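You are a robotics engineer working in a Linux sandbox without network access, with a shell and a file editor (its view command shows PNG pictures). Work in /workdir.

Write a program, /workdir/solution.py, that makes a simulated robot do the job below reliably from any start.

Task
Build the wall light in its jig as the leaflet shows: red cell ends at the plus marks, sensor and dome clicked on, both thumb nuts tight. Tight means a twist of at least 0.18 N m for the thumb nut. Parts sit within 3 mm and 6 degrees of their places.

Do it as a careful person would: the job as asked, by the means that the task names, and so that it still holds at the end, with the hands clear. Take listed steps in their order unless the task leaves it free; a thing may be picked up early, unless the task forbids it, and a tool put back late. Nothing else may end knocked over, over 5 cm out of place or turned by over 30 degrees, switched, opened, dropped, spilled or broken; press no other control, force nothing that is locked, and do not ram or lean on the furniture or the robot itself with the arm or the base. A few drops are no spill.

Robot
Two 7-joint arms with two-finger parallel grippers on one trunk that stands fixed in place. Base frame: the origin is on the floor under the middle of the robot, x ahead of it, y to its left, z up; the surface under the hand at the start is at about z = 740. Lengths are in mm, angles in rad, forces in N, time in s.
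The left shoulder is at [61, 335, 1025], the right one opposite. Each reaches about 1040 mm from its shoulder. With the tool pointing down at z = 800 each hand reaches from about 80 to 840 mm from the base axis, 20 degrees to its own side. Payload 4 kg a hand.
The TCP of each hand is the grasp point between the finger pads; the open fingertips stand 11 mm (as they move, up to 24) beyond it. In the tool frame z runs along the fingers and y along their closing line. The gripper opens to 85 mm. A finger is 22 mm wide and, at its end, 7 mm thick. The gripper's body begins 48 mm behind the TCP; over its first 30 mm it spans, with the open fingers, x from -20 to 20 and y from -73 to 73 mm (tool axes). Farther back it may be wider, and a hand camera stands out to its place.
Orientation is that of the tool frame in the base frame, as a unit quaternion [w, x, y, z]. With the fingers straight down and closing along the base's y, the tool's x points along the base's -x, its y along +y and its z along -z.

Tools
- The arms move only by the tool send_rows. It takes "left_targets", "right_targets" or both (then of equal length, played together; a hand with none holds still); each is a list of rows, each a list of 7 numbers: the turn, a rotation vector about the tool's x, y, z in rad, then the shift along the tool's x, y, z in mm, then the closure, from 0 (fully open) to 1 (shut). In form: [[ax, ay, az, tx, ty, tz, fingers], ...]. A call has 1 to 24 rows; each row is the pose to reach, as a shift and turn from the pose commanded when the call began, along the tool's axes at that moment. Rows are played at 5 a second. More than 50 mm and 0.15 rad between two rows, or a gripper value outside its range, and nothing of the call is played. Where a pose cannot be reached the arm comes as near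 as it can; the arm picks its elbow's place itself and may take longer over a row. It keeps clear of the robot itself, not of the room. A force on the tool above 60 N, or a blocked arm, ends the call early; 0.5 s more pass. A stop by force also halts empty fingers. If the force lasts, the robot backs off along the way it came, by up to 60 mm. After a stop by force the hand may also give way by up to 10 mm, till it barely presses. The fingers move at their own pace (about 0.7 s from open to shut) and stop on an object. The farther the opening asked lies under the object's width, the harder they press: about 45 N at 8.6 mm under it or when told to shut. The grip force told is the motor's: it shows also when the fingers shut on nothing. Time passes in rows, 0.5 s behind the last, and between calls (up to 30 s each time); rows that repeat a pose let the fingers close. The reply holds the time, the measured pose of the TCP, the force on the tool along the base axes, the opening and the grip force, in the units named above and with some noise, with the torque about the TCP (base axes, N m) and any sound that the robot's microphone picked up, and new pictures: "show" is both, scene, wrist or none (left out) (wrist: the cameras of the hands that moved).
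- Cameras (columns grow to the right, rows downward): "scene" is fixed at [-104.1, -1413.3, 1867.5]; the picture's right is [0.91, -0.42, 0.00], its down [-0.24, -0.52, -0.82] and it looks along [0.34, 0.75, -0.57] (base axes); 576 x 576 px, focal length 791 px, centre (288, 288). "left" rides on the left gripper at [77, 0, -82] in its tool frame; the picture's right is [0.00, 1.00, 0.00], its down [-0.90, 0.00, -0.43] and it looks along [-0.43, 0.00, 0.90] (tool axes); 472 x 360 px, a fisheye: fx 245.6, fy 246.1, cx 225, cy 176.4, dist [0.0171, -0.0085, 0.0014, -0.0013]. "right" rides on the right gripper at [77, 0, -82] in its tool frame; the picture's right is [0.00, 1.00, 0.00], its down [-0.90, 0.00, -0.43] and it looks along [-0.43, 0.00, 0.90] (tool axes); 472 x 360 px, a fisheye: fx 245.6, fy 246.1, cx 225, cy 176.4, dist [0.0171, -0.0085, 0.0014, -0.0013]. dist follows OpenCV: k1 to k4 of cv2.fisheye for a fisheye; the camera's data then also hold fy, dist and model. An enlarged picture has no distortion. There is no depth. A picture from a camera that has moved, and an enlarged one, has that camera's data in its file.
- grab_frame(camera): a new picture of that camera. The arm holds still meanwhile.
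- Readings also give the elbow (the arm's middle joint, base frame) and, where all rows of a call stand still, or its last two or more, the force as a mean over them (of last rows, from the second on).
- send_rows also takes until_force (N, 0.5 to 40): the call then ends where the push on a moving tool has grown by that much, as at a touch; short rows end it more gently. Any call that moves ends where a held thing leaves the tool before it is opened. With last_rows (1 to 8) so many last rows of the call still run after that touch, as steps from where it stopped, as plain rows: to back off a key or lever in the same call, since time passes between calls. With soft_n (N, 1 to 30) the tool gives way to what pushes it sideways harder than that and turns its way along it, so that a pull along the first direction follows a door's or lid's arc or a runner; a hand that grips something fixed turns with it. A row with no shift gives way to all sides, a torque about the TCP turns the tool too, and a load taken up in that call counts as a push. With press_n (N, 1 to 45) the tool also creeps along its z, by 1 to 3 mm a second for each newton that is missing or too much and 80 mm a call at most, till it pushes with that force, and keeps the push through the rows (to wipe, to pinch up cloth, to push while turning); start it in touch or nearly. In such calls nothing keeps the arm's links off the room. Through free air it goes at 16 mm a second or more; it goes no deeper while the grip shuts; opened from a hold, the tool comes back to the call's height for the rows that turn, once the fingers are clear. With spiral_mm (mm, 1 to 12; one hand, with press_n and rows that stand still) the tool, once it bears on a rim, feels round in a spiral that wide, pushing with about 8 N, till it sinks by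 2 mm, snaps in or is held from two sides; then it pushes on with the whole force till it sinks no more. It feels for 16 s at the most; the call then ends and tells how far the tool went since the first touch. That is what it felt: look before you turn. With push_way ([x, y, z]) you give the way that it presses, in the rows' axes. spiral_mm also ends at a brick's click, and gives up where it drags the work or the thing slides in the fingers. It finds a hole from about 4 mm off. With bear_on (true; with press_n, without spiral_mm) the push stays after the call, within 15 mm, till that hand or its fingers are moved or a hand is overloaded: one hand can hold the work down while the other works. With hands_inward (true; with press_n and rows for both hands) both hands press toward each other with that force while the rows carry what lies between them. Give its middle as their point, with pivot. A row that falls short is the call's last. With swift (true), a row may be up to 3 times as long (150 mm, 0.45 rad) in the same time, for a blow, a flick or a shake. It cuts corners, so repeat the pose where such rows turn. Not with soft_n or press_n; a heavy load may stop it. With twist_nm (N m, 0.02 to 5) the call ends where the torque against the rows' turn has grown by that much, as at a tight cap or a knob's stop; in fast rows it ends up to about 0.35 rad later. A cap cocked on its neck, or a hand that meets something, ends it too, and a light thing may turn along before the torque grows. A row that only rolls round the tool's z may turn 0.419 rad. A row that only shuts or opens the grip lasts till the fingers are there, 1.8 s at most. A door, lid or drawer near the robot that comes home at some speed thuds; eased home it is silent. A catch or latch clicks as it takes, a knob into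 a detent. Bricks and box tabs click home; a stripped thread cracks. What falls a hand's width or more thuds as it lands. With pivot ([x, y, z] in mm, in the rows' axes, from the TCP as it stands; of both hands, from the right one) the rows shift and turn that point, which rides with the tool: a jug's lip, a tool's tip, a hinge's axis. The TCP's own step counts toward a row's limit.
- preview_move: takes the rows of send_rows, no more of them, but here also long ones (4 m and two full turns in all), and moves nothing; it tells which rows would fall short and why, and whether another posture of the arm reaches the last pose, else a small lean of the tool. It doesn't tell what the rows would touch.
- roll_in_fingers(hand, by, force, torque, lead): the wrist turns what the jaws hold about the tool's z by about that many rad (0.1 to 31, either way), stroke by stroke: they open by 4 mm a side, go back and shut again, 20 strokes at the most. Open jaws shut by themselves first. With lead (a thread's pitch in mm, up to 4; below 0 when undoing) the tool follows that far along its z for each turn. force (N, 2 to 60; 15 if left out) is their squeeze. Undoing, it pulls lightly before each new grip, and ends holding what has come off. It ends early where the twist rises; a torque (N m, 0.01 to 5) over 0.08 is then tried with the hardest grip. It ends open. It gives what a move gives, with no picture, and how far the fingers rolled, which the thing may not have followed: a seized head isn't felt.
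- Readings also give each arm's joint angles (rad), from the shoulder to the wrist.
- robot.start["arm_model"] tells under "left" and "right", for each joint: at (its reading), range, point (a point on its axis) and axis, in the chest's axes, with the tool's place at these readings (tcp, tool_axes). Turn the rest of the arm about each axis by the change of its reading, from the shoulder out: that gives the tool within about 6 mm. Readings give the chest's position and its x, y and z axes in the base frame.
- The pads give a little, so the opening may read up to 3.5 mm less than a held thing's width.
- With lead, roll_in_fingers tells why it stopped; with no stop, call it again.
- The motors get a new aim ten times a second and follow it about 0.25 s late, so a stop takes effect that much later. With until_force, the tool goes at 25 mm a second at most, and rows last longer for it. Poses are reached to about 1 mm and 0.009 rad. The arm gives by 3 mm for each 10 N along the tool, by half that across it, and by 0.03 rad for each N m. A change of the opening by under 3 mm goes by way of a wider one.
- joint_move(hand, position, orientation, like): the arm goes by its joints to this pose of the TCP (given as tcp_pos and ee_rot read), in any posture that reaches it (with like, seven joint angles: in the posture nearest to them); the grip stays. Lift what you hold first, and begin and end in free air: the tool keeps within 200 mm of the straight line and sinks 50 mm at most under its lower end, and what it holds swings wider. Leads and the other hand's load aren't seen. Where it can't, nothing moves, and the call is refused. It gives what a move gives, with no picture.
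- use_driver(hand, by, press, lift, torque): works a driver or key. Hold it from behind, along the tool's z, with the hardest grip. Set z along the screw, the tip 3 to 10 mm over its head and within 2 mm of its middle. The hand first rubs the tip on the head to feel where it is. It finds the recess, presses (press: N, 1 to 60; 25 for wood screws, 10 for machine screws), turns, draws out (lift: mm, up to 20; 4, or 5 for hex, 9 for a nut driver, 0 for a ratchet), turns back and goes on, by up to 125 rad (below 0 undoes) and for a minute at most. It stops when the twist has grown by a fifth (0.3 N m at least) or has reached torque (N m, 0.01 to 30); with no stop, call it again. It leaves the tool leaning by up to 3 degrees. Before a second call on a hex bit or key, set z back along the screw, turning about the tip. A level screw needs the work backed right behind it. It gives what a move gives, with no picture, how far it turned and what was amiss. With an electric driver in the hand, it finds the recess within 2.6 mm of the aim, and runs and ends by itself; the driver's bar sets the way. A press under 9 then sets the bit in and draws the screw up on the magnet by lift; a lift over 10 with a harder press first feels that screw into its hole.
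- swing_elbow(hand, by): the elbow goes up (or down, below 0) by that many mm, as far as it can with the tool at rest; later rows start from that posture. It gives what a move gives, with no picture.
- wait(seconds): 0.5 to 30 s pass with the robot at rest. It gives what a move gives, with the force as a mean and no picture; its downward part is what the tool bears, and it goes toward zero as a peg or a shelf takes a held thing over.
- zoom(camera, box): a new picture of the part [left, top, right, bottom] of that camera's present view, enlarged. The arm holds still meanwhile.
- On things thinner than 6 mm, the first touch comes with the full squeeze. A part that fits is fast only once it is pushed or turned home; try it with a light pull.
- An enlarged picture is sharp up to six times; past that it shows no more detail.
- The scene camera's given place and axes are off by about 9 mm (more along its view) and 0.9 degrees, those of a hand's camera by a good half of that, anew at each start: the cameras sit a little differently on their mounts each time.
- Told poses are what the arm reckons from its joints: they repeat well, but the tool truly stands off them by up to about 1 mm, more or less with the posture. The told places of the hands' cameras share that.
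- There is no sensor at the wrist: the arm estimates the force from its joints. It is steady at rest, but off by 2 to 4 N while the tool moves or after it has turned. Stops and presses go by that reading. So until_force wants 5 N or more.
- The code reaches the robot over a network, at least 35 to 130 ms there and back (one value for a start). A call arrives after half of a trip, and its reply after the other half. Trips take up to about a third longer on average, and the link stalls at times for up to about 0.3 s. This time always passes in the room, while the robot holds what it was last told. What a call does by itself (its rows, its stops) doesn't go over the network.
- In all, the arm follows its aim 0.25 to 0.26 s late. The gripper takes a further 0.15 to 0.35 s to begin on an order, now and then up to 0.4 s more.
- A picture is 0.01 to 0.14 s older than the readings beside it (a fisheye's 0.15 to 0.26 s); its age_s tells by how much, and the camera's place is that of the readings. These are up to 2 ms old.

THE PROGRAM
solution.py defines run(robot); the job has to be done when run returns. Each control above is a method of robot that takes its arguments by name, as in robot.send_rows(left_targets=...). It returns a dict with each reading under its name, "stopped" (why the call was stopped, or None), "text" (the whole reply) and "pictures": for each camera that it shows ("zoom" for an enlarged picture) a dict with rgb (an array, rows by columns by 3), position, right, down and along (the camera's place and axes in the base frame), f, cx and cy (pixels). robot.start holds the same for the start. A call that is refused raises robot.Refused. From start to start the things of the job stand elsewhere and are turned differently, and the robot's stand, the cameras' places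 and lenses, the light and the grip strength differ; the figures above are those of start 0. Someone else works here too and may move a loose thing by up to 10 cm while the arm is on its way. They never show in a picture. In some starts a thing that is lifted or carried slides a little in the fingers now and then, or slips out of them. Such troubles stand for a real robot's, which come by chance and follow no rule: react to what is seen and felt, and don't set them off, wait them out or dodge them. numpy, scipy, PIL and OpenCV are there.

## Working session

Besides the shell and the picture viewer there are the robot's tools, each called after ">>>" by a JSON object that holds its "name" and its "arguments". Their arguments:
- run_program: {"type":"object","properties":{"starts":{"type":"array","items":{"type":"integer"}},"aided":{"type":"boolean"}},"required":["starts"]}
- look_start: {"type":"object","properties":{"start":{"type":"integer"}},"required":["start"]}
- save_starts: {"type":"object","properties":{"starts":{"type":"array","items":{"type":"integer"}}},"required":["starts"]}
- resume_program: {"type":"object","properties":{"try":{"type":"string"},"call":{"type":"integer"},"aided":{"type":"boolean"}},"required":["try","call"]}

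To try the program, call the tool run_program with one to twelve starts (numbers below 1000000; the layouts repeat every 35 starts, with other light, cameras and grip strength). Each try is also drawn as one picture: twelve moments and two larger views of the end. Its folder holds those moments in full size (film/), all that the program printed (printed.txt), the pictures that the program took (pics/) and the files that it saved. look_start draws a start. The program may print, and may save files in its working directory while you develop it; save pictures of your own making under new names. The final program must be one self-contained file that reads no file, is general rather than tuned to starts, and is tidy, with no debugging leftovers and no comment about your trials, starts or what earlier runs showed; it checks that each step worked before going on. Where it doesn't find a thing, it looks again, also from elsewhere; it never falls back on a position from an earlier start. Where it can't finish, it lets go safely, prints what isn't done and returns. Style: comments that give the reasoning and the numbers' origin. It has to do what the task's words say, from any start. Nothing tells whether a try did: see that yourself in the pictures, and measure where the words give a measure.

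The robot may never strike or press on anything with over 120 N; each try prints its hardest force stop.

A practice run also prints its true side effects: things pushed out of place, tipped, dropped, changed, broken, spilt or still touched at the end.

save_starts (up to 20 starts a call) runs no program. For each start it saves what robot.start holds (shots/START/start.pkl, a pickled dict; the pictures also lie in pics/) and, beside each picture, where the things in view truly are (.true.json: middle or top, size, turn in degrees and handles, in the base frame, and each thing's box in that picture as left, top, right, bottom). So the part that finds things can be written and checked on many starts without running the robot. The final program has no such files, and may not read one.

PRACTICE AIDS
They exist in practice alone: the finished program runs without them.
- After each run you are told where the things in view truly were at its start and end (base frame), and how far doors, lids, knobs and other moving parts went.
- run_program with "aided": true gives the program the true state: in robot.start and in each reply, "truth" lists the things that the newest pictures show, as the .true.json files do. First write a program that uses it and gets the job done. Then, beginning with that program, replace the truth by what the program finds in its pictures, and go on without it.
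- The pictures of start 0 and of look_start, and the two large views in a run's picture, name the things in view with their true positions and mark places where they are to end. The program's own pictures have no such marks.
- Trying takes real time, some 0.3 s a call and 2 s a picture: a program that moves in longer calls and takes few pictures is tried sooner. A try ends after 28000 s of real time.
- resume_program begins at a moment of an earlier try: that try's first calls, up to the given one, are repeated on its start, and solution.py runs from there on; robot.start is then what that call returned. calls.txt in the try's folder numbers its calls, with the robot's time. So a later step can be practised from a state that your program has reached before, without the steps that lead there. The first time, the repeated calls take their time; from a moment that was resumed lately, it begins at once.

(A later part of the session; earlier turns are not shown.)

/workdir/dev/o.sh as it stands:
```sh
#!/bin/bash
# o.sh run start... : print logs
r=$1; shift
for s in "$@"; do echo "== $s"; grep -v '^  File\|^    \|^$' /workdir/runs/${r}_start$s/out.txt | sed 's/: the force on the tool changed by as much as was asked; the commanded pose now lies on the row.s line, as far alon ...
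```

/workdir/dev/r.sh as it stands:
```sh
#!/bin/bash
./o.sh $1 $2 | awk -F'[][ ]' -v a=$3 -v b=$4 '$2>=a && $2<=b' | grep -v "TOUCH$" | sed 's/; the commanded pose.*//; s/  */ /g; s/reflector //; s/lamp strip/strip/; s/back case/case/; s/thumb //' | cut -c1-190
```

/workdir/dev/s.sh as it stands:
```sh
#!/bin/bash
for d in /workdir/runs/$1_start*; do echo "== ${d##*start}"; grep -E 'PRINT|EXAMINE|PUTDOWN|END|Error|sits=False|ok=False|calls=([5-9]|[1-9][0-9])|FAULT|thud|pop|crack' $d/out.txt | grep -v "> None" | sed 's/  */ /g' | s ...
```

>>> {"name": "run_program", "arguments": {"starts": [141,148,149,150,151,152,153,154,155,156,157,158]}}

```text
start 141: the program ran to its end; ended at 892 s after 298 calls; force stops 0; side effects: none; picture: runs/054_start141/film.png
truly, at the start (base frame, mm): back case middle [629.0, 338.0, 771.0], turned -87.0 degrees; light hood middle [637.0, -39.0, 761.0], turned -95.0 degrees; lamp strip middle [715.0, 240.0, 755.0], turned -90.0 degrees; lithium cell middle [385.0, 444.0, 749.0], turned 107.0 degrees; lithium cell middle [316.0, 258.0, 749.0], turned 172.0 degrees; lithium cell middle [345.0, 336.0, 749.0], turned 9.0 degrees; driver board middle [439.0, 260.0, 749.0], turned 152.0 degrees; reflector cup middle [568.0, -259.0, 748.0], turned -174.0 degrees; reflector cup middle [457.0, 44.0, 748.0], turned -90.0 degrees; reflector cup middle [555.0, -106.0, 748.0], turned 55.0 degrees; reflector cup middle [777.0, -156.0, 748.0], turned -5.0 degrees; reflector cup middle [391.0, -318.0, 748.0], turned 175.0 degrees; reflector cup middle [325.0, -84.0, 748.0], turned -124.0 degrees; triple lens middle [862.0, -145.0, 745.0], turned 156.0 degrees; triple lens middle [486.0, -108.0, 745.0], turned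 -91.0 degrees; sensor block middle [771.0, 440.0, 749.0], turned -108.0 degrees
truly, at the end (base frame, mm): back case middle [534.0, 140.0, 777.0], turned -90.0 degrees; light hood middle [534.0, 140.0, 779.0], turned -90.0 degrees; lamp strip middle [534.0, 140.0, 774.0], turned -90.0 degrees; reflector cup middle [534.0, 45.0, 781.0], turned -135.0 degrees; triple lens middle [533.0, 207.0, 786.0], turned -90.0 degrees; triple lens middle [534.0, 76.0, 786.0], turned -89.0 degrees; sensor dome middle [534.0, 140.0, 805.0], turned 119.0 degrees; thumb nut middle [534.0, 13.0, 803.0], turned 108.0 degrees; thumb nut middle [533.0, 267.0, 803.0], turned 50.0 degrees; lower shell middle [513.0, -541.0, 751.0], turned -90.0 degrees; plug block middle [593.0, -470.0, 750.0], turned -90.0 degrees; torch battery middle [598.0, -540.0, 752.0], turned -90.0 degrees; lamp board middle [653.0, -720.0, 758.0], turned -90.0 degrees

start 148: the program ran to its end; ended at 1039 s after 374 calls; force stops 0; side effects: none; picture: runs/054_start148/film.png
truly, at the start (base frame, mm): back case middle [687.0, 241.0, 771.0], turned -85.0 degrees; light hood middle [675.0, -80.0, 761.0], turned -95.0 degrees; lamp strip middle [765.0, 140.0, 755.0], turned -90.0 degrees; lithium cell middle [427.0, 322.0, 749.0], turned -83.0 degrees; lithium cell middle [558.0, 314.0, 753.0], turned 0.0 degrees; lithium cell middle [588.0, 234.0, 749.0], turned -3.0 degrees; driver board middle [689.0, 504.0, 749.0], turned -105.0 degrees; reflector cup middle [476.0, 79.0, 748.0], turned 34.0 degrees; reflector cup middle [497.0, -336.0, 748.0], turned -124.0 degrees; reflector cup middle [462.0, -31.0, 748.0], turned -169.0 degrees; reflector cup middle [749.0, -151.0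, 748.0], turned -127.0 degrees; reflector cup middle [728.0, -280.0, 748.0], turned -160.0 degrees; reflector cup middle [754.0, -209.0, 748.0], turned -62.0 degrees; triple lens middle [781.0, -65.0, 745.0], turned -92.0 degrees; triple lens middle [503.0, -188.0, 745.0], turned 24.0 degrees; sensor block middle [619.0, 440.0, 749.0], turned 40.0 degrees
truly, at the end (base frame, mm): back case middle [583.0, 41.0, 777.0], turned -90.0 degrees; light hood middle [582.0, 41.0, 779.0], turned -90.0 degrees; lamp strip middle [583.0, 41.0, 774.0], turned -90.0 degrees; lithium cell middle [583.0, -15.0, 759.0], turned -90.0 degrees; lithium cell middle [583.0, 54.0, 759.0], turned -90.0 degrees; lithium cell middle [584.0, 124.0, 759.0], turned -90.0 degrees; reflector cup middle [583.0, 137.0, 781.0], turned 33.0 degrees; triple lens middle [584.0, -23.0, 786.0], turned -90.0 degrees; triple lens middle [583.0, 106.0, 786.0], turned 90.0 degrees; sensor dome middle [582.0, 41.0, 805.0], turned 11.0 degrees; thumb nut middle [582.0, -86.0, 803.0], turned 138.0 degrees; thumb nut middle [584.0, 168.0, 803.0], turned 11.0 degrees; lower shell middle [563.0, -641.0, 751.0], turned -90.0 degrees; plug block middle [643.0, -570.0, 750.0], turned -90.0 degrees; torch battery middle [648.0, -640.0, 752.0], turned -90.0 degrees

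start 149: the program ran to its end; ended at 898 s after 297 calls; force stops 0; side effects: none; picture: runs/054_start149/film.png
truly, at the start (base frame, mm): back case middle [811.0, 326.0, 771.0], turned 0.0 degrees; light hood middle [381.0, 81.0, 761.0], turned -99.0 degrees; lamp strip middle [717.0, 127.0, 755.0], turned -90.0 degrees; lithium cell middle [299.0, 345.0, 749.0], turned -166.0 degrees; lithium cell middle [448.0, 316.0, 752.0], turned 165.0 degrees; lithium cell middle [500.0, 231.0, 751.0], turned 145.0 degrees; driver board middle [775.0, 431.0, 749.0], turned -78.0 degrees; reflector cup middle [806.0, -274.0, 748.0], turned -56.0 degrees; reflector cup middle [532.0, -169.0, 748.0], turned -68.0 degrees; reflector cup middle [346.0, -151.0, 748.0], turned 150.0 degrees; reflector cup middle [440.0, -177.0, 748.0], turned 5.0 degrees; reflector cup middle [647.0, 66.0, 748.0], turned 14.0 degrees; reflector cup middle [695.0, -314.0, 748.0], turned 94.0 degrees; triple lens middle [645.0, -168.0, 745.0], turned 25.0 degrees; triple lens middle [506.0, -315.0, 745.0], turned -157.0 degrees; sensor block middle [577.0, 338.0, 749.0], turned 152.0 degrees
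truly, at the end (base frame, mm): back case middle [533.0, 40.0, 777.0], turned -90.0 degrees; light hood middle [534.0, 40.0, 779.0], turned -90.0 degrees; lamp strip middle [533.0, 40.0, 774.0], turned -90.0 degrees; lithium cell middle [533.0, 54.0, 759.0], turned -90.0 degrees; lithium cell middle [534.0, -15.0, 759.0], turned -90.0 degrees; lithium cell middle [532.0, 123.0, 759.0], turned -90.0 degrees; driver board middle [534.0, -64.0, 759.0], turned -90.0 degrees; reflector cup middle [533.0, 136.0, 781.0], turned 19.0 degrees; reflector cup middle [534.0, -55.0, 781.0], turned -37.0 degrees; reflector cup middle [533.0, 105.0, 781.0], turned 135.0 degrees; reflector cup middle [534.0, -25.0, 781.0], turned 52.0 degrees; reflector cup middle [533.0, 74.0, 781.0], turned -46.0 degrees; reflector cup middle [534.0, 7.0, 781.0], turned 94.0 degrees; triple lens middle [535.0, -24.0, 786.0], turned 90.0 degrees; triple lens middle [533.0, 104.0, 786.0], turned -90.0 degrees; sensor block middle [533.0, 40.0, 782.0], turned -180.0 degrees

start 150: the program ran to its end; ended at 881 s after 314 calls; force stops 0; side effects: none; picture: runs/054_start150/film.png
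truly, at the start (base frame, mm): back case middle [639.0, 122.0, 771.0], turned -89.0 degrees; light hood middle [622.0, -201.0, 761.0], turned -94.0 degrees; lamp strip middle [715.0, 40.0, 755.0], turned -90.0 degrees; lithium cell middle [470.0, 310.0, 749.0], turned -165.0 degrees; lithium cell middle [298.0, 137.0, 749.0], turned -55.0 degrees; lithium cell middle [591.0, 154.0, 749.0], turned -72.0 degrees; driver board middle [817.0, 284.0, 749.0], turned -165.0 degrees; reflector cup middle [374.0, -192.0, 748.0], turned 55.0 degrees; reflector cup middle [371.0, -23.0, 748.0], turned 8.0 degrees; reflector cup middle [427.0, -253.0, 748.0], turned 166.0 degrees; reflector cup middle [428.0, -86.0, 748.0], turned -87.0 degrees; reflector cup middle [490.0, -370.0, 748.0], turned -132.0 degrees; reflector cup middle [375.0, -338.0, 748.0], turned 75.0 degrees; triple lens middle [714.0, -179.0, 745.0], turned -95.0 degrees; triple lens middle [759.0, -331.0, 745.0], turned 101.0 degrees; sensor block middle [433.0, 49.0, 749.0], turned 169.0 degrees
truly, at the end (base frame, mm): back case middle [533.0, -60.0, 777.0], turned -90.0 degrees; light hood middle [533.0, -61.0, 779.0], turned -90.0 degrees; lamp strip middle [533.0, -61.0, 774.0], turned -90.0 degrees; lithium cell middle [532.0, 22.0, 759.0], turned -90.0 degrees; lithium cell middle [532.0, -47.0, 759.0], turned -90.0 degrees; lithium cell middle [532.0, -116.0, 759.0], turned -90.0 degrees; reflector cup middle [533.0, 4.0, 781.0], turned 59.0 degrees; reflector cup middle [533.0, -27.0, 781.0], turned 9.0 degrees; reflector cup middle [533.0, -126.0, 781.0], turned -57.0 degrees; reflector cup middle [534.0, -157.0, 781.0], turned -100.0 degrees; triple lens middle [533.0, -126.0, 786.0],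 turned -89.0 degrees; triple lens middle [533.0, 3.0, 786.0], turned 90.0 degrees; sensor block middle [533.0, -61.0, 782.0], turned -180.0 degrees; thumb nut middle [532.0, 67.0, 803.0], turned 23.0 degrees; thumb nut middle [533.0, -187.0, 803.0], turned -30.0 degrees; plug block middle [593.0, -670.0, 750.0], turned -90.0 degrees

start 151: the program ran to its end; ended at 957 s after 330 calls; force stops 0; side effects: none; picture: runs/054_start151/film.png
truly, at the start (base frame, mm): back case middle [634.0, 151.0, 771.0], turned -84.0 degrees; light hood middle [629.0, -203.0, 761.0], turned -95.0 degrees; lamp strip middle [715.0, 90.0, 755.0], turned -90.0 degrees; lithium cell middle [508.0, 312.0, 753.0], turned 0.0 degrees; lithium cell middle [311.0, 213.0, 749.0], turned 154.0 degrees; lithium cell middle [388.0, 90.0, 749.0], turned 175.0 degrees; driver board middle [455.0, 422.0, 749.0], turned 152.0 degrees; reflector cup middle [357.0, -108.0, 748.0], turned -60.0 degrees; reflector cup middle [495.0, -343.0, 748.0], turned -16.0 degrees; reflector cup middle [416.0, -51.0, 748.0], turned 91.0 degrees; reflector cup middle [556.0, -485.0, 748.0], turned 69.0 degrees; reflector cup middle [604.0, -410.0, 748.0], turned 16.0 degrees; reflector cup middle [453.0, -223.0, 748.0], turned -68.0 degrees; triple lens middle [721.0, -156.0, 745.0], turned -103.0 degrees; triple lens middle [758.0, -351.0, 745.0], turned 4.0 degrees; sensor block middle [322.0, 332.0, 749.0], turned -171.0 degrees
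truly, at the end (base frame, mm): back case middle [533.0, -9.0, 777.0], turned -90.0 degrees; light hood middle [534.0, -9.0, 779.0], turned -90.0 degrees; lamp strip middle [534.0, -9.0, 774.0], turned -90.0 degrees; lithium cell middle [533.0, 5.0, 759.0], turned -90.0 degrees; lithium cell middle [533.0, 74.0, 759.0], turned -90.0 degrees; lithium cell middle [533.0, -65.0, 759.0], turned -90.0 degrees; reflector cup middle [533.0, 87.0, 781.0], turned -61.0 degrees; reflector cup middle [534.0, -43.0, 781.0], turned -16.0 degrees; reflector cup middle [534.0, 56.0, 781.0], turned 91.0 degrees; triple lens middle [534.0, -75.0, 786.0], turned -90.0 degrees; triple lens middle [534.0, 56.0, 786.0], turned 90.0 degrees; thumb nut middle [533.0, 118.0, 803.0], turned 56.0 degrees; thumb nut middle [534.0, -136.0, 803.0], turned 30.0 degrees; plug block middle [593.0, -620.0, 750.0], turned -90.0 degrees; lower shell middle [513.0, -691.0, 751.0], turned -90.0 degrees; torch battery middle [598.0, -690.0, 752.0], turned -90.0 degrees

start 152: the program ran to its end; ended at 862 s after 281 calls; force stops 0; side effects: none; picture: runs/054_start152/film.png
truly, at the start (base frame, mm): back case middle [688.0, 268.0, 771.0], turned -92.0 degrees; light hood middle [683.0, -75.0, 761.0], turned -90.0 degrees; lamp strip middle [765.0, 190.0, 755.0], turned -90.0 degrees; lithium cell middle [470.0, 433.0, 749.0], turned 95.0 degrees; lithium cell middle [620.0, 331.0, 749.0], turned -84.0 degrees; lithium cell middle [386.0, 205.0, 749.0], turned -158.0 degrees; driver board middle [456.0, 166.0, 749.0], turned -152.0 degrees; reflector cup middle [488.0, -67.0, 748.0], turned 129.0 degrees; reflector cup middle [503.0, 89.0, 748.0], turned -118.0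 degrees; reflector cup middle [417.0, 67.0, 748.0], turned -74.0 degrees; reflector cup middle [599.0, -212.0, 748.0], turned 122.0 degrees; reflector cup middle [628.0, -327.0, 748.0], turned 165.0 degrees; reflector cup middle [548.0, -325.0, 748.0], turned 25.0 degrees; triple lens middle [769.0, -15.0, 745.0], turned 39.0 degrees; triple lens middle [779.0, -138.0, 745.0], turned 111.0 degrees; sensor block middle [605.0, 441.0, 749.0], turned 41.0 degrees
truly, at the end (base frame, mm): back case middle [582.0, 90.0, 777.0], turned -90.0 degrees; light hood middle [583.0, 89.0, 779.0], turned -90.0 degrees; lamp strip middle [582.0, 90.0, 774.0], turned -90.0 degrees; driver board middle [582.0, -15.0, 759.0], turned -90.0 degrees; reflector cup middle [582.0, 56.0, 781.0], turned -171.0 degrees; reflector cup middle [582.0, 25.0, 781.0], turned -117.0 degrees; reflector cup middle [582.0, -6.0, 781.0], turned -75.0 degrees; reflector cup middle [582.0, 155.0, 781.0], turned 122.0 degrees; reflector cup middle [582.0, 186.0, 781.0], turned -180.0 degrees; reflector cup middle [582.0, 124.0, 781.0], turned 39.0 degrees; triple lens middle [583.0, 25.0, 786.0], turned 90.0 degrees; triple lens middle [582.0, 156.0, 786.0], turned 90.0 degrees; sensor block middle [582.0, 90.0, 782.0], turned 0.0 degrees; sensor dome middle [583.0, 89.0, 805.0], turned -68.0 degrees; thumb nut middle [582.0, 217.0, 803.0], turned 5.0 degrees; thumb nut middle [582.0, -37.0, 803.0], turned 1.0 degrees

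start 153: the program ran to its end; ended at 860 s after 275 calls; force stops 0; side effects: none; picture: runs/054_start153/film.png
truly, at the start (base frame, mm): back case middle [675.0, 263.0, 771.0], turned -91.0 degrees; light hood middle [685.0, -37.0, 761.0], turned -92.0 degrees; lamp strip middle [765.0, 190.0, 755.0], turned -90.0 degrees; lithium cell middle [504.0, 500.0, 749.0], turned -97.0 degrees; lithium cell middle [454.0, 269.0, 749.0], turned 28.0 degrees; lithium cell middle [558.0, 316.0, 753.0], turned 0.0 degrees; driver board middle [797.0, 426.0, 749.0], turned -75.0 degrees; reflector cup middle [625.0, -239.0, 748.0], turned 106.0 degrees; reflector cup middle [719.0, -214.0, 748.0], turned -95.0 degrees; reflector cup middle [557.0, -111.0, 748.0], turned 163.0 degrees; reflector cup middle [478.0, -41.0, 748.0], turned 65.0 degrees; reflector cup middle [516.0, -292.0, 748.0], turned -1.0 degrees; reflector cup middle [478.0, -210.0, 748.0], turned 62.0 degrees; triple lens middle [773.0, -21.0, 745.0], turned 109.0 degrees; triple lens middle [796.0, -226.0, 745.0], turned 40.0 degrees; sensor block middle [621.0, 566.0, 749.0], turned -66.0 degrees
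truly, at the end (base frame, mm): back case middle [583.0, 90.0, 777.0], turned -90.0 degrees; light hood middle [583.0, 90.0, 779.0], turned -90.0 degrees; lamp strip middle [583.0, 90.0, 774.0], turned -90.0 degrees; lithium cell middle [583.0, 35.0, 759.0], turned -90.0 degrees; lithium cell middle [582.0, 172.0, 759.0], turned -90.0 degrees; lithium cell middle [583.0, 103.0, 759.0], turned -90.0 degrees; driver board middle [583.0, -15.0, 759.0], turned -90.0 degrees; triple lens middle [584.0, 25.0, 786.0], turned 90.0 degrees; triple lens middle [583.0, 155.0, 786.0], turned 90.0 degrees; sensor dome middle [583.0, 90.0, 805.0], turned -80.0 degrees; thumb nut middle [582.0, 217.0, 803.0], turned 22.0 degrees; thumb nut middle [583.0, -37.0, 803.0], turned 55.0 degrees; lower shell middle [563.0, -591.0, 751.0], turned -90.0 degrees; plug block middle [643.0, -520.0, 750.0], turned -90.0 degrees; torch battery middle [648.0, -590.0, 752.0], turned -90.0 degrees

start 154: the program ran to its end; ended at 1010 s after 349 calls; force stops 0; side effects: none; picture: runs/054_start154/film.png
truly, at the start (base frame, mm): back case middle [633.0, 325.0, 771.0], turned -93.0 degrees; light hood middle [624.0, -134.0, 761.0], turned -93.0 degrees; lamp strip middle [715.0, 140.0, 755.0], turned -90.0 degrees; lithium cell middle [509.0, 487.0, 749.0], turned -167.0 degrees; lithium cell middle [508.0, 314.0, 753.0], turned 0.0 degrees; lithium cell middle [378.0, 265.0, 749.0], turned -59.0 degrees; driver board middle [705.0, 394.0, 749.0], turned -50.0 degrees; reflector cup middle [593.0, -306.0, 748.0], turned -77.0 degrees; reflector cup middle [707.0, -386.0, 748.0], turned 66.0 degrees; reflector cup middle [537.0, -215.0, 748.0], turned 134.0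 degrees; reflector cup middle [443.0, -322.0, 748.0], turned -126.0 degrees; reflector cup middle [413.0, 63.0, 748.0], turned -44.0 degrees; reflector cup middle [766.0, -346.0, 748.0], turned 106.0 degrees; triple lens middle [620.0, 96.0, 745.0], turned 11.0 degrees; triple lens middle [411.0, -110.0, 745.0], turned -124.0 degrees; sensor block middle [705.0, 325.0, 749.0], turned -98.0 degrees
truly, at the end (base frame, mm): back case middle [533.0, 41.0, 777.0], turned -90.0 degrees; light hood middle [533.0, 40.0, 779.0], turned -90.0 degrees; lamp strip middle [533.0, 40.0, 774.0], turned -90.0 degrees; driver board middle [534.0, -65.0, 759.0], turned -90.0 degrees; reflector cup middle [534.0, -25.0, 781.0], turned -76.0 degrees; reflector cup middle [534.0, 6.0, 781.0], turned -125.0 degrees; reflector cup middle [534.0, -56.0, 781.0], turned 78.0 degrees; triple lens middle [532.0, 105.0, 786.0], turned 90.0 degrees; triple lens middle [534.0, -25.0, 786.0], turned -89.0 degrees; sensor block middle [533.0, 40.0, 782.0], turned -90.0 degrees; sensor dome middle [533.0, 40.0, 805.0], turned -91.0 degrees; thumb nut middle [533.0, 168.0, 803.0], turned -35.0 degrees; thumb nut middle [534.0, -86.0, 803.0], turned -60.0 degrees; plug block middle [593.0, -570.0, 750.0], turned -90.0 degrees; lower shell middle [513.0, -641.0, 751.0], turned -90.0 degrees; torch battery middle [598.0, -640.0, 752.0], turned -90.0 degrees

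start 155: the program ran to its end; ended at 945 s after 307 calls; force stops 0; side effects: none; picture: runs/054_start155/film.png
truly, at the start (base frame, mm): back case middle [678.0, 293.0, 771.0], turned -87.0 degrees; light hood middle [684.0, -85.0, 761.0], turned -91.0 degrees; lamp strip middle [765.0, 190.0, 755.0], turned -90.0 degrees; lithium cell middle [608.0, 446.0, 749.0], turned 94.0 degrees; lithium cell middle [392.0, 280.0, 749.0], turned -2.0 degrees; lithium cell middle [558.0, 316.0, 753.0], turned 0.0 degrees; driver board middle [379.0, 329.0, 749.0], turned -59.0 degrees; reflector cup middle [759.0, -32.0, 748.0], turned 158.0 degrees; reflector cup middle [362.0, 6.0, 748.0], turned -176.0 degrees; reflector cup middle [762.0, -309.0, 748.0], turned -104.0 degrees; reflector cup middle [711.0, -402.0, 748.0], turned -84.0 degrees; reflector cup middle [396.0, -91.0, 748.0], turned -43.0 degrees; reflector cup middle [496.0, -120.0, 748.0], turned 122.0 degrees; triple lens middle [448.0, 23.0, 745.0], turned -159.0 degrees; triple lens middle [682.0, -302.0, 745.0], turned 0.0 degrees; sensor block middle [850.0, 413.0, 749.0], turned -158.0 degrees
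truly, at the end (base frame, mm): back case middle [583.0, 91.0, 777.0], turned -90.0 degrees; light hood middle [584.0, 91.0, 779.0], turned -90.0 degrees; lamp strip middle [583.0, 90.0, 774.0], turned -90.0 degrees; driver board middle [582.0, -14.0, 759.0], turned -90.0 degrees; reflector cup middle [584.0, 186.0, 781.0], turned -126.0 degrees; reflector cup middle [583.0, 125.0, 781.0], turned 124.0 degrees; reflector cup middle [584.0, 155.0, 781.0], turned -44.0 degrees; reflector cup middle [583.0, 56.0, 781.0], turned -84.0 degrees; reflector cup middle [583.0, 26.0, 781.0], turned -28.0 degrees; reflector cup middle [583.0, -5.0, 781.0], turned 167.0 degrees; triple lens middle [582.0, 26.0, 786.0], turned -90.0 degrees; triple lens middle [583.0, 155.0, 786.0], turned -90.0 degrees; sensor block middle [583.0, 90.0, 782.0], turned 180.0 degrees; sensor dome middle [584.0, 91.0, 805.0], turned -175.0 degrees; thumb nut middle [582.0, -36.0, 803.0], turned -73.0 degrees; thumb nut middle [584.0, 218.0, 803.0], turned -92.0 degrees

start 156: the program ran to its end; ended at 869 s after 290 calls; force stops 0; side effects: none; picture: runs/054_start156/film.png
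truly, at the start (base frame, mm): back case middle [646.0, 240.0, 771.0], turned -88.0 degrees; light hood middle [633.0, -125.0, 761.0], turned -90.0 degrees; lamp strip middle [715.0, 140.0, 755.0], turned -90.0 degrees; lithium cell middle [459.0, 456.0, 749.0], turned 161.0 degrees; lithium cell middle [390.0, 185.0, 749.0], turned 69.0 degrees; lithium cell middle [472.0, 212.0, 749.0], turned 47.0 degrees; driver board middle [675.0, 499.0, 749.0], turned 21.0 degrees; reflector cup middle [465.0, -370.0, 748.0], turned 142.0 degrees; reflector cup middle [810.0, -275.0, 748.0], turned -163.0 degrees; reflector cup middle [705.0, -231.0, 748.0], turned -179.0 degrees; reflector cup middle [411.0, 16.0, 748.0], turned 12.0 degrees; reflector cup middle [461.0, -176.0, 748.0], turned -148.0 degrees; reflector cup middle [648.0, -304.0, 748.0], turned -32.0 degrees; triple lens middle [709.0, -94.0, 745.0], turned -100.0 degrees; triple lens middle [640.0, -430.0, 745.0], turned 96.0 degrees; sensor block middle [448.0, 129.0, 749.0], turned -137.0 degrees
truly, at the end (base frame, mm): back case middle [533.0, 40.0, 777.0], turned -90.0 degrees; light hood middle [533.0, 41.0, 779.0], turned -90.0 degrees; lamp strip middle [532.0, 41.0, 774.0], turned -90.0 degrees; lithium cell middle [532.0, 54.0, 759.0], turned -90.0 degrees; lithium cell middle [532.0, 123.0, 759.0], turned -90.0 degrees; reflector cup middle [532.0, -24.0, 781.0], turned 156.0 degrees; reflector cup middle [532.0, 106.0, 781.0], turned -65.0 degrees; triple lens middle [532.0, 106.0, 786.0], turned -90.0 degrees; triple lens middle [532.0, -24.0, 786.0], turned 90.0 degrees; sensor block middle [532.0, 41.0, 782.0], turned 180.0 degrees; sensor dome middle [533.0, 41.0, 805.0], turned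 5.0 degrees; thumb nut middle [532.0, 167.0, 803.0], turned -120.0 degrees; thumb nut middle [533.0, -87.0, 803.0], turned -108.0 degrees; plug block middle [593.0, -570.0, 750.0], turned -90.0 degrees; lower shell middle [513.0, -641.0, 751.0], turned -90.0 degrees; torch battery middle [598.0, -640.0, 752.0], turned -90.0 degrees

start 157: the program ran to its end; ended at 891 s after 284 calls; force stops 0; side effects: none; picture: runs/054_start157/film.png
truly, at the start (base frame, mm): back case middle [633.0, 245.0, 771.0], turned -90.0 degrees; light hood middle [630.0, -56.0, 761.0], turned -91.0 degrees; lamp strip middle [715.0, 190.0, 755.0], turned -90.0 degrees; lithium cell middle [474.0, 515.0, 749.0], turned -62.0 degrees; lithium cell middle [508.0, 364.0, 753.0], turned 0.0 degrees; lithium cell middle [525.0, 266.0, 749.0], turned -177.0 degrees; driver board middle [437.0, 245.0, 749.0], turned -31.0 degrees; reflector cup middle [745.0, -311.0, 748.0], turned 21.0 degrees; reflector cup middle [495.0, -277.0, 748.0], turned 136.0 degrees; reflector cup middle [410.0, 108.0, 748.0], turned 142.0 degrees; reflector cup middle [769.0, -188.0, 748.0], turned -36.0 degrees; reflector cup middle [555.0, -158.0, 748.0], turned 162.0 degrees; reflector cup middle [416.0, -8.0, 748.0], turned 26.0 degrees; triple lens middle [726.0, -68.0, 745.0], turned 148.0 degrees; triple lens middle [396.0, -194.0, 745.0], turned -102.0 degrees; sensor block middle [539.0, 498.0, 749.0], turned -147.0 degrees
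truly, at the end (base frame, mm): back case middle [533.0, 90.0, 777.0], turned -90.0 degrees; light hood middle [534.0, 90.0, 779.0], turned -90.0 degrees; lamp strip middle [534.0, 90.0, 774.0], turned -90.0 degrees; driver board middle [534.0, -14.0, 759.0], turned -90.0 degrees; reflector cup middle [533.0, 155.0, 781.0], turned 81.0 degrees; reflector cup middle [534.0, -6.0, 781.0], turned 142.0 degrees; reflector cup middle [533.0, 186.0, 781.0], turned 5.0 degrees; reflector cup middle [534.0, 124.0, 781.0], turned -34.0 degrees; triple lens middle [534.0, 155.0, 786.0], turned 91.0 degrees; triple lens middle [533.0, 25.0, 786.0], turned -91.0 degrees; sensor block middle [534.0, 90.0, 782.0], turned -180.0 degrees; sensor dome middle [534.0, 90.0, 805.0], turned -38.0 degrees; thumb nut middle [533.0, 217.0, 803.0], turned 106.0 degrees; thumb nut middle [534.0, -37.0, 803.0], turned -99.0 degrees; lower shell middle [513.0, -591.0, 751.0], turned -90.0 degrees; plug block middle [593.0, -520.0, 750.0], turned -90.0 degrees

start 158: the program ran to its end; ended at 919 s after 320 calls; force stops 0; side effects: none; picture: runs/054_start158/film.png
truly, at the start (base frame, mm): back case middle [861.0, 332.0, 771.0], turned 75.0 degrees; light hood middle [739.0, -208.0, 761.0], turned -94.0 degrees; lamp strip middle [815.0, 40.0, 755.0], turned -90.0 degrees; lithium cell middle [459.0, 275.0, 749.0], turned -132.0 degrees; lithium cell middle [739.0, 94.0, 749.0], turned 40.0 degrees; lithium cell middle [514.0, 68.0, 749.0], turned -64.0 degrees; driver board middle [569.0, 321.0, 749.0], turned 47.0 degrees; reflector cup middle [507.0, -36.0, 748.0], turned -117.0 degrees; reflector cup middle [555.0, -336.0, 748.0], turned 111.0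 degrees; reflector cup middle [601.0, -553.0, 748.0], turned -12.0 degrees; reflector cup middle [745.0, -388.0, 748.0], turned 103.0 degrees; reflector cup middle [511.0, -86.0, 748.0], turned 170.0 degrees; reflector cup middle [879.0, -391.0, 748.0], turned -123.0 degrees; triple lens middle [635.0, -303.0, 745.0], turned 138.0 degrees; triple lens middle [456.0, -151.0, 745.0], turned -3.0 degrees; sensor block middle [728.0, 268.0, 749.0], turned -31.0 degrees
truly, at the end (base frame, mm): back case middle [633.0, -59.0, 777.0], turned -90.0 degrees; light hood middle [632.0, -59.0, 779.0], turned -90.0 degrees; triple lens middle [633.0, 4.0, 786.0], turned 90.0 degrees; triple lens middle [633.0, -125.0, 786.0], turned -89.0 degrees; sensor dome middle [632.0, -59.0, 805.0], turned 86.0 degrees; thumb nut middle [632.0, 68.0, 803.0], turned -91.0 degrees; thumb nut middle [634.0, -186.0, 803.0], turned 21.0 degrees; lower shell middle [613.0, -741.0, 751.0], turned -90.0 degrees; plug block middle [693.0, -670.0, 750.0], turned -90.0 degrees
```

```bash
cd /workdir/dev; ./s.sh 054 | grep -v "END" | head -150
```

```text
== 141
[37 72] PRINT Trying again: the fingers closed to 10 mm where the cell was.
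[45 83] EXAMINE#0 v23 cell [321. 507. 749.] -> [320.5 507.5 749.1] tilt=0 m=1.27 cpu=3
[272 664] PUTDOWN [420. 0. 740.]
[295 885] PRINT The wall light is built.
== 148
[26 53] PRINT Trying again: the fingers closed to 5 mm where the driver board was.
[37 68] EXAMINE#0 v19 driver board [703. 571. 749.] -> [702.6 572. 749. ] tilt=0 m=1.76 cpu=20
[261 472] INSERT dome ok=False calls=26
[289 512] INSERT dome ok=False calls=26
[289 512] PRINT Trying again: the dome does not go into its seat.
[289 512] PUTDOWN [470. 0. 740.]
[301 531] EXAMINE#1 v94 dome [470. 2. 748.] -> [470.2 -0. 749.4] tilt=0 m=0.86 cpu=3
[321 570] PUTDOWN [470. 0. 740.]
[348 799] PUTDOWN [470. 0. 740.]
[372 1035] PRINT The wall light is built.
== 149
[26 58] PUTDOWN [ 430. -100. 740.]
[104 198] INSERT lamp strip ok=True calls=8
[296 894] PRINT The wall light is built.
== 150
[26 55] PUTDOWN [390. 150. 740.]
[48 96] PRINT Trying again: the cell left the fingers on the way.
[56 108] EXAMINE#0 v26 cell [611. 110. 749.] -> [611.7 110.2 749.1] tilt=0 m=1.24 cpu=3
[283 467] INSERT thumb nut ok=True calls=7
[308 871] PRINT The wall light is built.
== 151
[66 128] PRINT Trying again: the cell left the fingers on the way.
[74 140] EXAMINE#0 v33 cell [388. 132. 749.] -> [387.4 131.1 749.1] tilt=0 m=1.32 cpu=3
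[226 390] INSERT lens ok=True calls=8
[232 396] PRINT Trying again: the hood is not where it was seen.
[240 409] EXAMINE#1 v86 hood [ 705. -220. 760.] -> [ 705. -220.6 760.4] tilt=0 m=1.37 cpu=33
[285 510] INSERT dome ok=True calls=20
[302 536] INSERT thumb nut ok=True calls=7
[329 954] PRINT The wall light is built.
== 152
[94 162] PRINT Trying again: the sensor left the fingers on the way.
[102 174] EXAMINE#0 v42 sensor [656. 123. 749.] -> [655.6 122.2 748.7] tilt=0 m=1.58 cpu=8
[279 857] PRINT The wall light is built.
== 153
[25 49] PUTDOWN [460. 50. 740.]
[273 855] PRINT The wall light is built.
== 154
[14 34] PRINT Trying again: the back case left the fingers on the way.
[22 46] EXAMINE#0 v15 back case [630. 320. 748.] -> [629.3 318. 770.6] tilt=0 m=1.09 cpu=20
[78 158] PRINT Trying again: the cell left the fingers on the way.
[86 169] EXAMINE#1 v34 cell [465. 219. 749.] -> [464.2 217.9 749.1] tilt=0 m=1.12 cpu=3
[146 268] PRINT Trying again: the fingers closed to 18 mm where the reflector cup was.
[154 279] EXAMINE#2 v58 reflector cup [388. 7. 748.] -> [387.1 6.5 748. ] tilt=0 m=1.47 cpu=3
[268 473] PRINT Trying again: the hood left the fingers on the way.
[276 485] EXAMINE#3 v98 hood [634. -9. 760.] -> [634.2 -8.8 760.4] tilt=0 m=1.43 cpu=39
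[348 1006] PRINT The wall light is built.
== 155
[170 314] PRINT Trying again: the reflector cup is not where it was seen.
[179 328] EXAMINE#0 v65 reflector cup [737. -78. 748.] -> [737.5 -78.6 748. ] tilt=0 m=1.42 cpu=2
[283 707] PUTDOWN [470. 0. 740.]
[306 943] PRINT The wall light is built.
== 156
[283 858] PRINT The wall light is built.
== 157
[258 657] PUTDOWN [420. 0. 740.]
[276 695] INSERT thumb nut ok=True calls=5
[283 888] PRINT The wall light is built.
== 158
[13 32] PUTDOWN [390. 60. 740.]
[38 76] PUTDOWN [440. 20. 740.]
[79 150] PRINT Trying again: the cell left the fingers on the way.
[87 160] EXAMINE#0 v33 cell [467. 190. 748.] -> [467.9 190.6 749.1] tilt=0 m=1.26 cpu=3
[294 694] PRINT Trying again: the fingers closed to 16 mm where the thumb nut was.
[302 704] EXAMINE#1 v103 thumb nut [704. 284. 748.] -> [704.3 284.6 747.5] tilt=0 m=1.10 cpu=3
[319 916] PRINT The wall light is built.
```

```bash
cd /workdir; wc -l src/*.py; cat dev/build.py; ls
```

```text
   196 src/01_geometry.py
   180 src/02_parts.py
   202 src/03_vision.py
   256 src/04_find.py
   245 src/05_arm.py
   227 src/06_plan.py
   252 src/07_bench.py
   443 src/08_job.py
  2001 total
"""usage: build.py [dev_file ...]  -> solution.py (core + dev files); always writes dev/core.py"""
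import glob,sys
core=''.join(open(f).read() for f in sorted(glob.glob('/workdir/src/0*.py'))).rstrip()+'\n'
open('/workdir/dev/core.py','w').write(core)
if __name__=='__main__':
    open('/workdir/solution.py','w').write(core+''.join('\n\n'+open('/workdir/dev/'+f).read() for f in sys.argv[1:]))
dev
pics
runs
shots
solution.py
src
src_v2_020
src_v2_025
src_v2_026
src_v2_031
src_v2_039
src_v2_048
src_v2_051
src_v2_053
src_v2_054
start0
tmp
```

```bash
cd /workdir/dev; ./r.sh 054 148 228 350 | cut -c1-220 | head -190
```

```text
[228 419] reg v85 err=[0.5 0.6 0.3] -2 m=0.68
[228 419] carrier d=[0. 0. 0.] [0 0 0] m=0.00
[228 419] fit#83 v85 hood m=0.72 d=[ 0.41 0.28 -0.06] [ 0 -5 -3] z=757.7
[228 419] SEAT hood shows=True sits=True off=[ 0.41 0.28 -0.06] [ 0 -5 -3]
[228 419] STEP 16 dome
[229 423] PICK dome [ 684. -360. 749.] tilt=0 right cost=1.6 open=44 lean=[-0. -0. 0.] yaw=90
[230 423] fit#84 v86 dome m=0.82 d=[ 0.06 -0.35 0.36] [0 0 0] z=740.4
[231 426] lowered err=[ 0.6 -0.1 -0.6] [ 4 2 -3] F=[1.5 0.8 1.3]
[233 428] fit#85 v87 dome m=0.47 d=[-0.75 0.01 0.57] [1 0 0] z=740.6
[233 428] gripped w=26.0 dheld=[-1.26 -0.05 0.53] [0 4 3] F=[0.6 1.8 1.5]
[235 433] fit#86 v88 dome m=0.55 d=[0.36 0.11 0.53] [0 0 0] z=819.6
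[235 433] fit#87 v88 dome m=0.60 d=[0.62 0.19 0.88] [22 5 0] z=820.0
[235 433] hold d=[-0.06 0.1 0. ] [0 0 0]
[235 433] reg v88 err=[0.6 0.5 0.7] -2 m=0.63
[235 433] carrier d=[-0.01 -0.01 0.06] [0 5 3] m=0.58
[237 437] lowered err=[-0. -0.2 0.5] [ 3 -2 0] F=[-1.5 -0.5 3.5]
[238 439] lowered err=[0.5 0.1 0.2] [ 3 -4 0] F=[-4.7 -3.4 13. ]
[240 442] lowered err=[0.1 0.2 0.4] [ 3 -4 0] F=[-1.8 -1. 6.8]
[241 444] lowered err=[0.3 0.3 0.3] [ 3 -4 0] F=[-4.4 -3.4 14.3]
[243 446] lowered err=[0.1 0.2 0.6] [ 3 -2 0] F=[-1.3 -1. 3.9]
[244 448] lowered err=[0.8 0.8 0.5] [ 5 -7 0] F=[-2.5 -2.4 11.1]
[246 451] lowered err=[ 0.1 -0.5 0.4] [ 3 -2 0] F=[ 0.1 -3. 2.6]
[247 453] lowered err=[ 0.3 -0.5 0.1] [ 3 -4 0] F=[-4.1 -3.2 14.2]
[249 455] lowered err=[0.3 0.4 0.4] [ 4 -6 0] F=[-1.4 -0.8 7.7]
[250 457] lowered err=[0.4 0.4 0.4] [ 4 -6 0] F=[-3.2 -2.1 13.9]
[252 460] lowered err=[-0.1 -0.2 0.5] [ 3 -4 0] F=[-2.4 0.1 5.1]
[253 461] lowered err=[-0. -0.2 0.4] [ 3 -4 0] F=[-4. -2.7 14.3]
[255 464] lowered err=[-0.3 0.8 0.4] [-3 -2 0] F=[-1.7 0.3 7.1]
[256 466] lowered err=[-0.2 0.8 0.3] [-2 -3 0] F=[-3.5 -2.9 13.8]
[258 468] lowered err=[0.5 0.1 0.5] [-4 -3 -3] F=[-0.8 -0.2 1.2]
[259 470] lowered err=[0.6 0.1 0.3] [-3 -4 -3] F=[-4.8 -3.6 13.6]
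[261 472] fit#88 v89 dome m=0.59 d=[0.4 0.01 0.57] [0 0 0] z=816.1
[261 472] fit#89 v89 dome m=0.60 d=[0.8 0.06 1.02] [19 -4 0] z=816.5
[261 472] hold d=[-0.05 -0. -0. ] [0 0 0]
[261 472] INSERT dome ok=False calls=26
[263 474] fit#90 v90 dome m=0.57 d=[0.46 0.02 0.56] [0 0 0] z=819.3
[263 474] fit#91 v90 dome m=0.59 d=[0.76 0.06 0.9 ] [17 0 0] z=819.6
[263 474] hold d=[0.02 0. 0. ] [0 0 0]
[263 474] reg v90 err=[0.6 1.1 0.1] -2 m=0.59
[263 474] carrier d=[-0. -0.05 0. ] [0 0 0] m=0.59
[265 478] lowered err=[ 0.7 -0.3 0.5] [-2 -6 0] F=[-1.4 -2.7 7. ]
[266 480] lowered err=[ 0.8 -0.3 0.4] [-2 -6 0] F=[-3.2 -3.3 14.6]
[268 482] lowered err=[ 0.1 -0.5 0.5] [-2 2 0] F=[-1.1 -0.2 1.8]
[269 484] lowered err=[ 0.4 -0.5 0.2] [-2 -1 0] F=[-4.5 -5.2 15. ]
[271 487] lowered err=[0.3 0.8 0.3] [-1 -2 0] F=[-4. 1.4 6.7]
[272 488] lowered err=[0.4 0.8 0.2] [-1 -2 0] F=[-3.8 -1.4 13.4]
[274 491] lowered err=[-0. 2.4 1.1] [-1 -2 3] F=[ 0.1 -0.6 5.7]
[275 492] lowered err=[0.1 2.2 0.6] [ 6 -6 4] F=[-0.2 2.9 12.1]
[277 495] lowered err=[0.7 1.5 0.7] [-1 -2 0] F=[ 0.6 -3.7 0.2]
[278 497] lowered err=[0.9 1.5 0.4] [ 1 -6 0] F=[-4.6 -3.4 14.7]
[280 500] lowered err=[0.5 0.6 0.9] [-2 -1 0] F=[ 0.8 -0.3 4.1]
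[281 502] lowered err=[0.5 0.3 0.5] [ 1 -3 -1] F=[-3.2 -0.6 13.3]
[283 504] lowered err=[-0.2 -0.7 0.5] [-2 -1 -1] F=[-2.3 1.5 1.3]
[284 506] lowered err=[-0.1 -0.5 0.3] [-2 -3 -1] F=[-5.6 -3.7 14.4]
[286 509] lowered err=[ 1.1 -0.5 0.5] [-2 -3 -1] F=[-0.8 -0.5 6.5]
[287 511] lowered err=[ 1.1 -0.5 0.5] [-2 -3 -1] F=[-3. -3.3 13.2]
[289 512] fit#92 v91 dome m=0.50 d=[-0.51 -0.12 0.5 ] [0 0 0] z=816.1
[289 512] fit#93 v91 dome m=0.71 d=[ 0.43 -0.06 2.98] [ 3 89 0] z=818.6
[289 512] hold d=[ 0.43 -0.06 2.98] [ 3 89 0]
[289 512] INSERT dome ok=False calls=26
[289 512] PRINT Trying again: the dome does not go into its seat.
[289 512] PUTDOWN [470. 0. 740.]
[291 518] lowered err=[ 0.2 -0.1 3.8] [ 0 -3 0] F=[-2. 1.3 0.5]
[301 531] EXAMINE#1 v94 dome [470. 2. 748.] -> [470.2 -0. 749.4] tilt=0 m=0.86 cpu=3
[301 531] STEP 16 dome
[301 531] STEP 16 dome
[304 543] PICK dome [470. -0. 749.] tilt=0 left cost=1.8 open=44 lean=[-0. -0. 0.] yaw=-25
[305 543] fit#94 v95 dome m=0.82 d=[-2.13 -0.8 -1.18] [0 0 0] z=738.8
[306 547] lowered err=[ 0.1 0.4 -1.3] [2 1 2] F=[-0.9 -0.6 -1. ]
[308 548] fit#95 v96 dome m=0.44 d=[-0.63 -0.03 -0.76] [0 0 0] z=739.2
[308 548] gripped w=26.0 dheld=[ 0.12 -0.02 1.22] [-2 -2 -2] F=[-0.8 -0.8 -0.6]
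[310 551] fit#96 v97 dome m=0.52 d=[-0.38 -0.06 -0.53] [0 0 0] z=817.7
[310 551] fit#97 v97 dome m=0.59 d=[-0.37 -0.23 -0.83] [-23 -31 0] z=817.4
[310 551] hold d=[ 0.02 -0.02 0. ] [0 0 0]
[310 551] reg v97 err=[-1.7 1.1 -0.3] 1 m=0.53
[310 551] carrier d=[-0. -0. 0.] [0 0 0] m=0.50
[312 555] lowered err=[ 0.3 0. -0.4] [0 2 0] F=[-0.8 0.1 1.2]
[312 555] INSERT dome ok=True calls=2
[315 558] reg v98 err=[-1.4 0.4 0.1] 1 m=0.56
[315 558] carrier d=[-0.02 -0.04 0. ] [0 0 0] m=0.57
[315 558] fit#98 v98 dome m=0.86 d=[-0.12 0.36 -0.04] [-2 2 0] z=794.8
[315 558] SEAT dome shows=True sits=True off=[-0.16 0.35 -0.04] [-2 2 0]
[315 558] STEP 17 nut
[317 565] PICK nut [ 573. -268. 748.] tilt=0 right cost=0.8 open=43 lean=[-0. -0. 0.] yaw=15
[318 565] fit#99 v99 nut m=0.58 d=[ 0.56 -0.08 0.03] [0 0 0] z=740.0
[319 569] lowered err=[-0.3 0. 0.3] [4 1 1] F=[ 0.1 -2. -1.2]
[321 570] fit#100 v100 nut m=0.56 d=[-0.34 -0.02 0.07] [-2 -1 0] z=740.1
[321 570] gripped w=25.2 dheld=[-0.2 -0.04 0.06] [-2 -3 -1] F=[ 0.6 -1.3 -2. ]
[321 570] PUTDOWN [470. 0. 740.]
[323 577] lowered err=[-0.1 0. 0.4] [-2 -3 5] F=[-1.2 -0.8 1.3]
[325 580] STEP 17 nut
[327 588] PICK nut [470. -0. 748.] tilt=0 left cost=0.8 open=43 lean=[-0. -0. 0.] yaw=-15
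[328 588] fit#101 v101 nut m=0.49 d=[-1.82 -0.5 -1.31] [0 0 0] z=738.7
[329 591] lowered err=[-0.3 -0. 0. ] [-4 0 1] F=[ 0.4 -1.1 2. ]
[331 593] fit#102 v102 nut m=0.53 d=[-0.4 -0.15 -0.94] [3 1 0] z=739.1
[331 593] gripped w=25.7 dheld=[ 0.45 0.04 -0.04] [ 7 1 -1] F=[ 0.2 -1.2 0.8]
[333 596] fit#103 v103 nut m=0.52 d=[-0.64 -0.06 -0.88] [ 0 -1 0] z=827.3
[333 596] fit#104 v103 nut m=0.53 d=[-1.08 -0.06 -1.32] [1 7 0] z=826.9
[333 596] hold d=[-0.04 0.01 -0.08] [ 0 -1 0]
[333 596] reg v103 err=[-1.7 0.6 -0.5] 2 m=0.51
[333 596] carrier d=[ 0.02 -0.02 0. ] [0 0 0] m=0.60
[335 600] lowered err=[-0.5 -0.4 4.7] [ 2 -1 0] F=[ 0.2 -0.4 2.4]
[336 602] lowered err=[-0.5 -0.4 4.7] [ 2 -1 0] F=[0.3 1.1 0.6]
[336 602] INSERT nut ok=True calls=3
[337 666] > roll_in_fingers {'hand': 'left', 'by': 31, 'torque': 0.21, 'lead': 0.8} fingers rolled: 16.057 / strokes: 6
[337 666] rolled d=[-0.2 -0.2 -0.1] F=[-2.4 0.2 0.7] T=[0.44, -0.23, -0.25]
[338 738] > roll_in_fingers {'hand': 'left', 'by': 31, 'torque': 0.21, 'lead': 0.8} fingers rolled: 15.708 / strokes: 6
[338 738] rolled d=[-0.3 -0.1 -0.7] F=[ 0.9 -1.1 2.4] T=[0.67, 0.21, -0.29]
[339 778] > roll_in_fingers {'hand': 'left', 'by': 31, 'torque': 0.21, 'lead': 0.8} fingers rolled: 5.62 / strokes: 4 / stopped: the twist at the wrist rose to the torque asked for
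[339 778] rolled d=[ 0.2 -0.4 -0.6] F=[-1. 0.2 0.7] T=[0.36, -0.02, -0.11]
[340 785] > roll_in_fingers {'hand': 'left', 'by': 0.4, 'torque': 0.3} fingers rolled: 0.401 / strokes: 1
[340 785] rolled d=[0.1 0.1 0.1] F=[0.7 0.2 0.5] T=[0.33, 0.24, -0.25]
[343 788] reg v104 err=[-0.5 0.8 -0.5] 0 m=0.61
[343 788] carrier d=[-0.01 -0.01 0. ] [0 0 0] m=0.65
[343 788] fit#105 v104 nut m=0.50 d=[-0.09 -0.4 -0.23] [1 0 0] z=794.6
[343 788] SEAT nut shows=True sits=True off=[-0.08 -0.39 -0.23] [1 0 0]
[343 788] STEP 18 nut
[344 794] PICK nut [877. 326. 748.] tilt=0 left cost=7.0 open=43 lean=[ -0. -23. 0.] yaw=-15
[345 794] fit#106 v105 nut m=0.54 d=[ 0.79 -1.46 -1.62] [0 0 0] z=738.4
[346 797] lowered err=[-0.2 0.4 -0.5] [1 0 2] F=[ 0.3 -0.8 1.3]
[348 799] fit#107 v106 nut m=0.57 d=[ 0.17 -0. -1.38] [ 2 0 163] z=738.6
[348 799] gripped w=25.7 dheld=[0.82 0.01 0.46] [ 1 -1 161] F=[1.9 0.4 0.8]
[348 799] PUTDOWN [470. 0. 740.]
```

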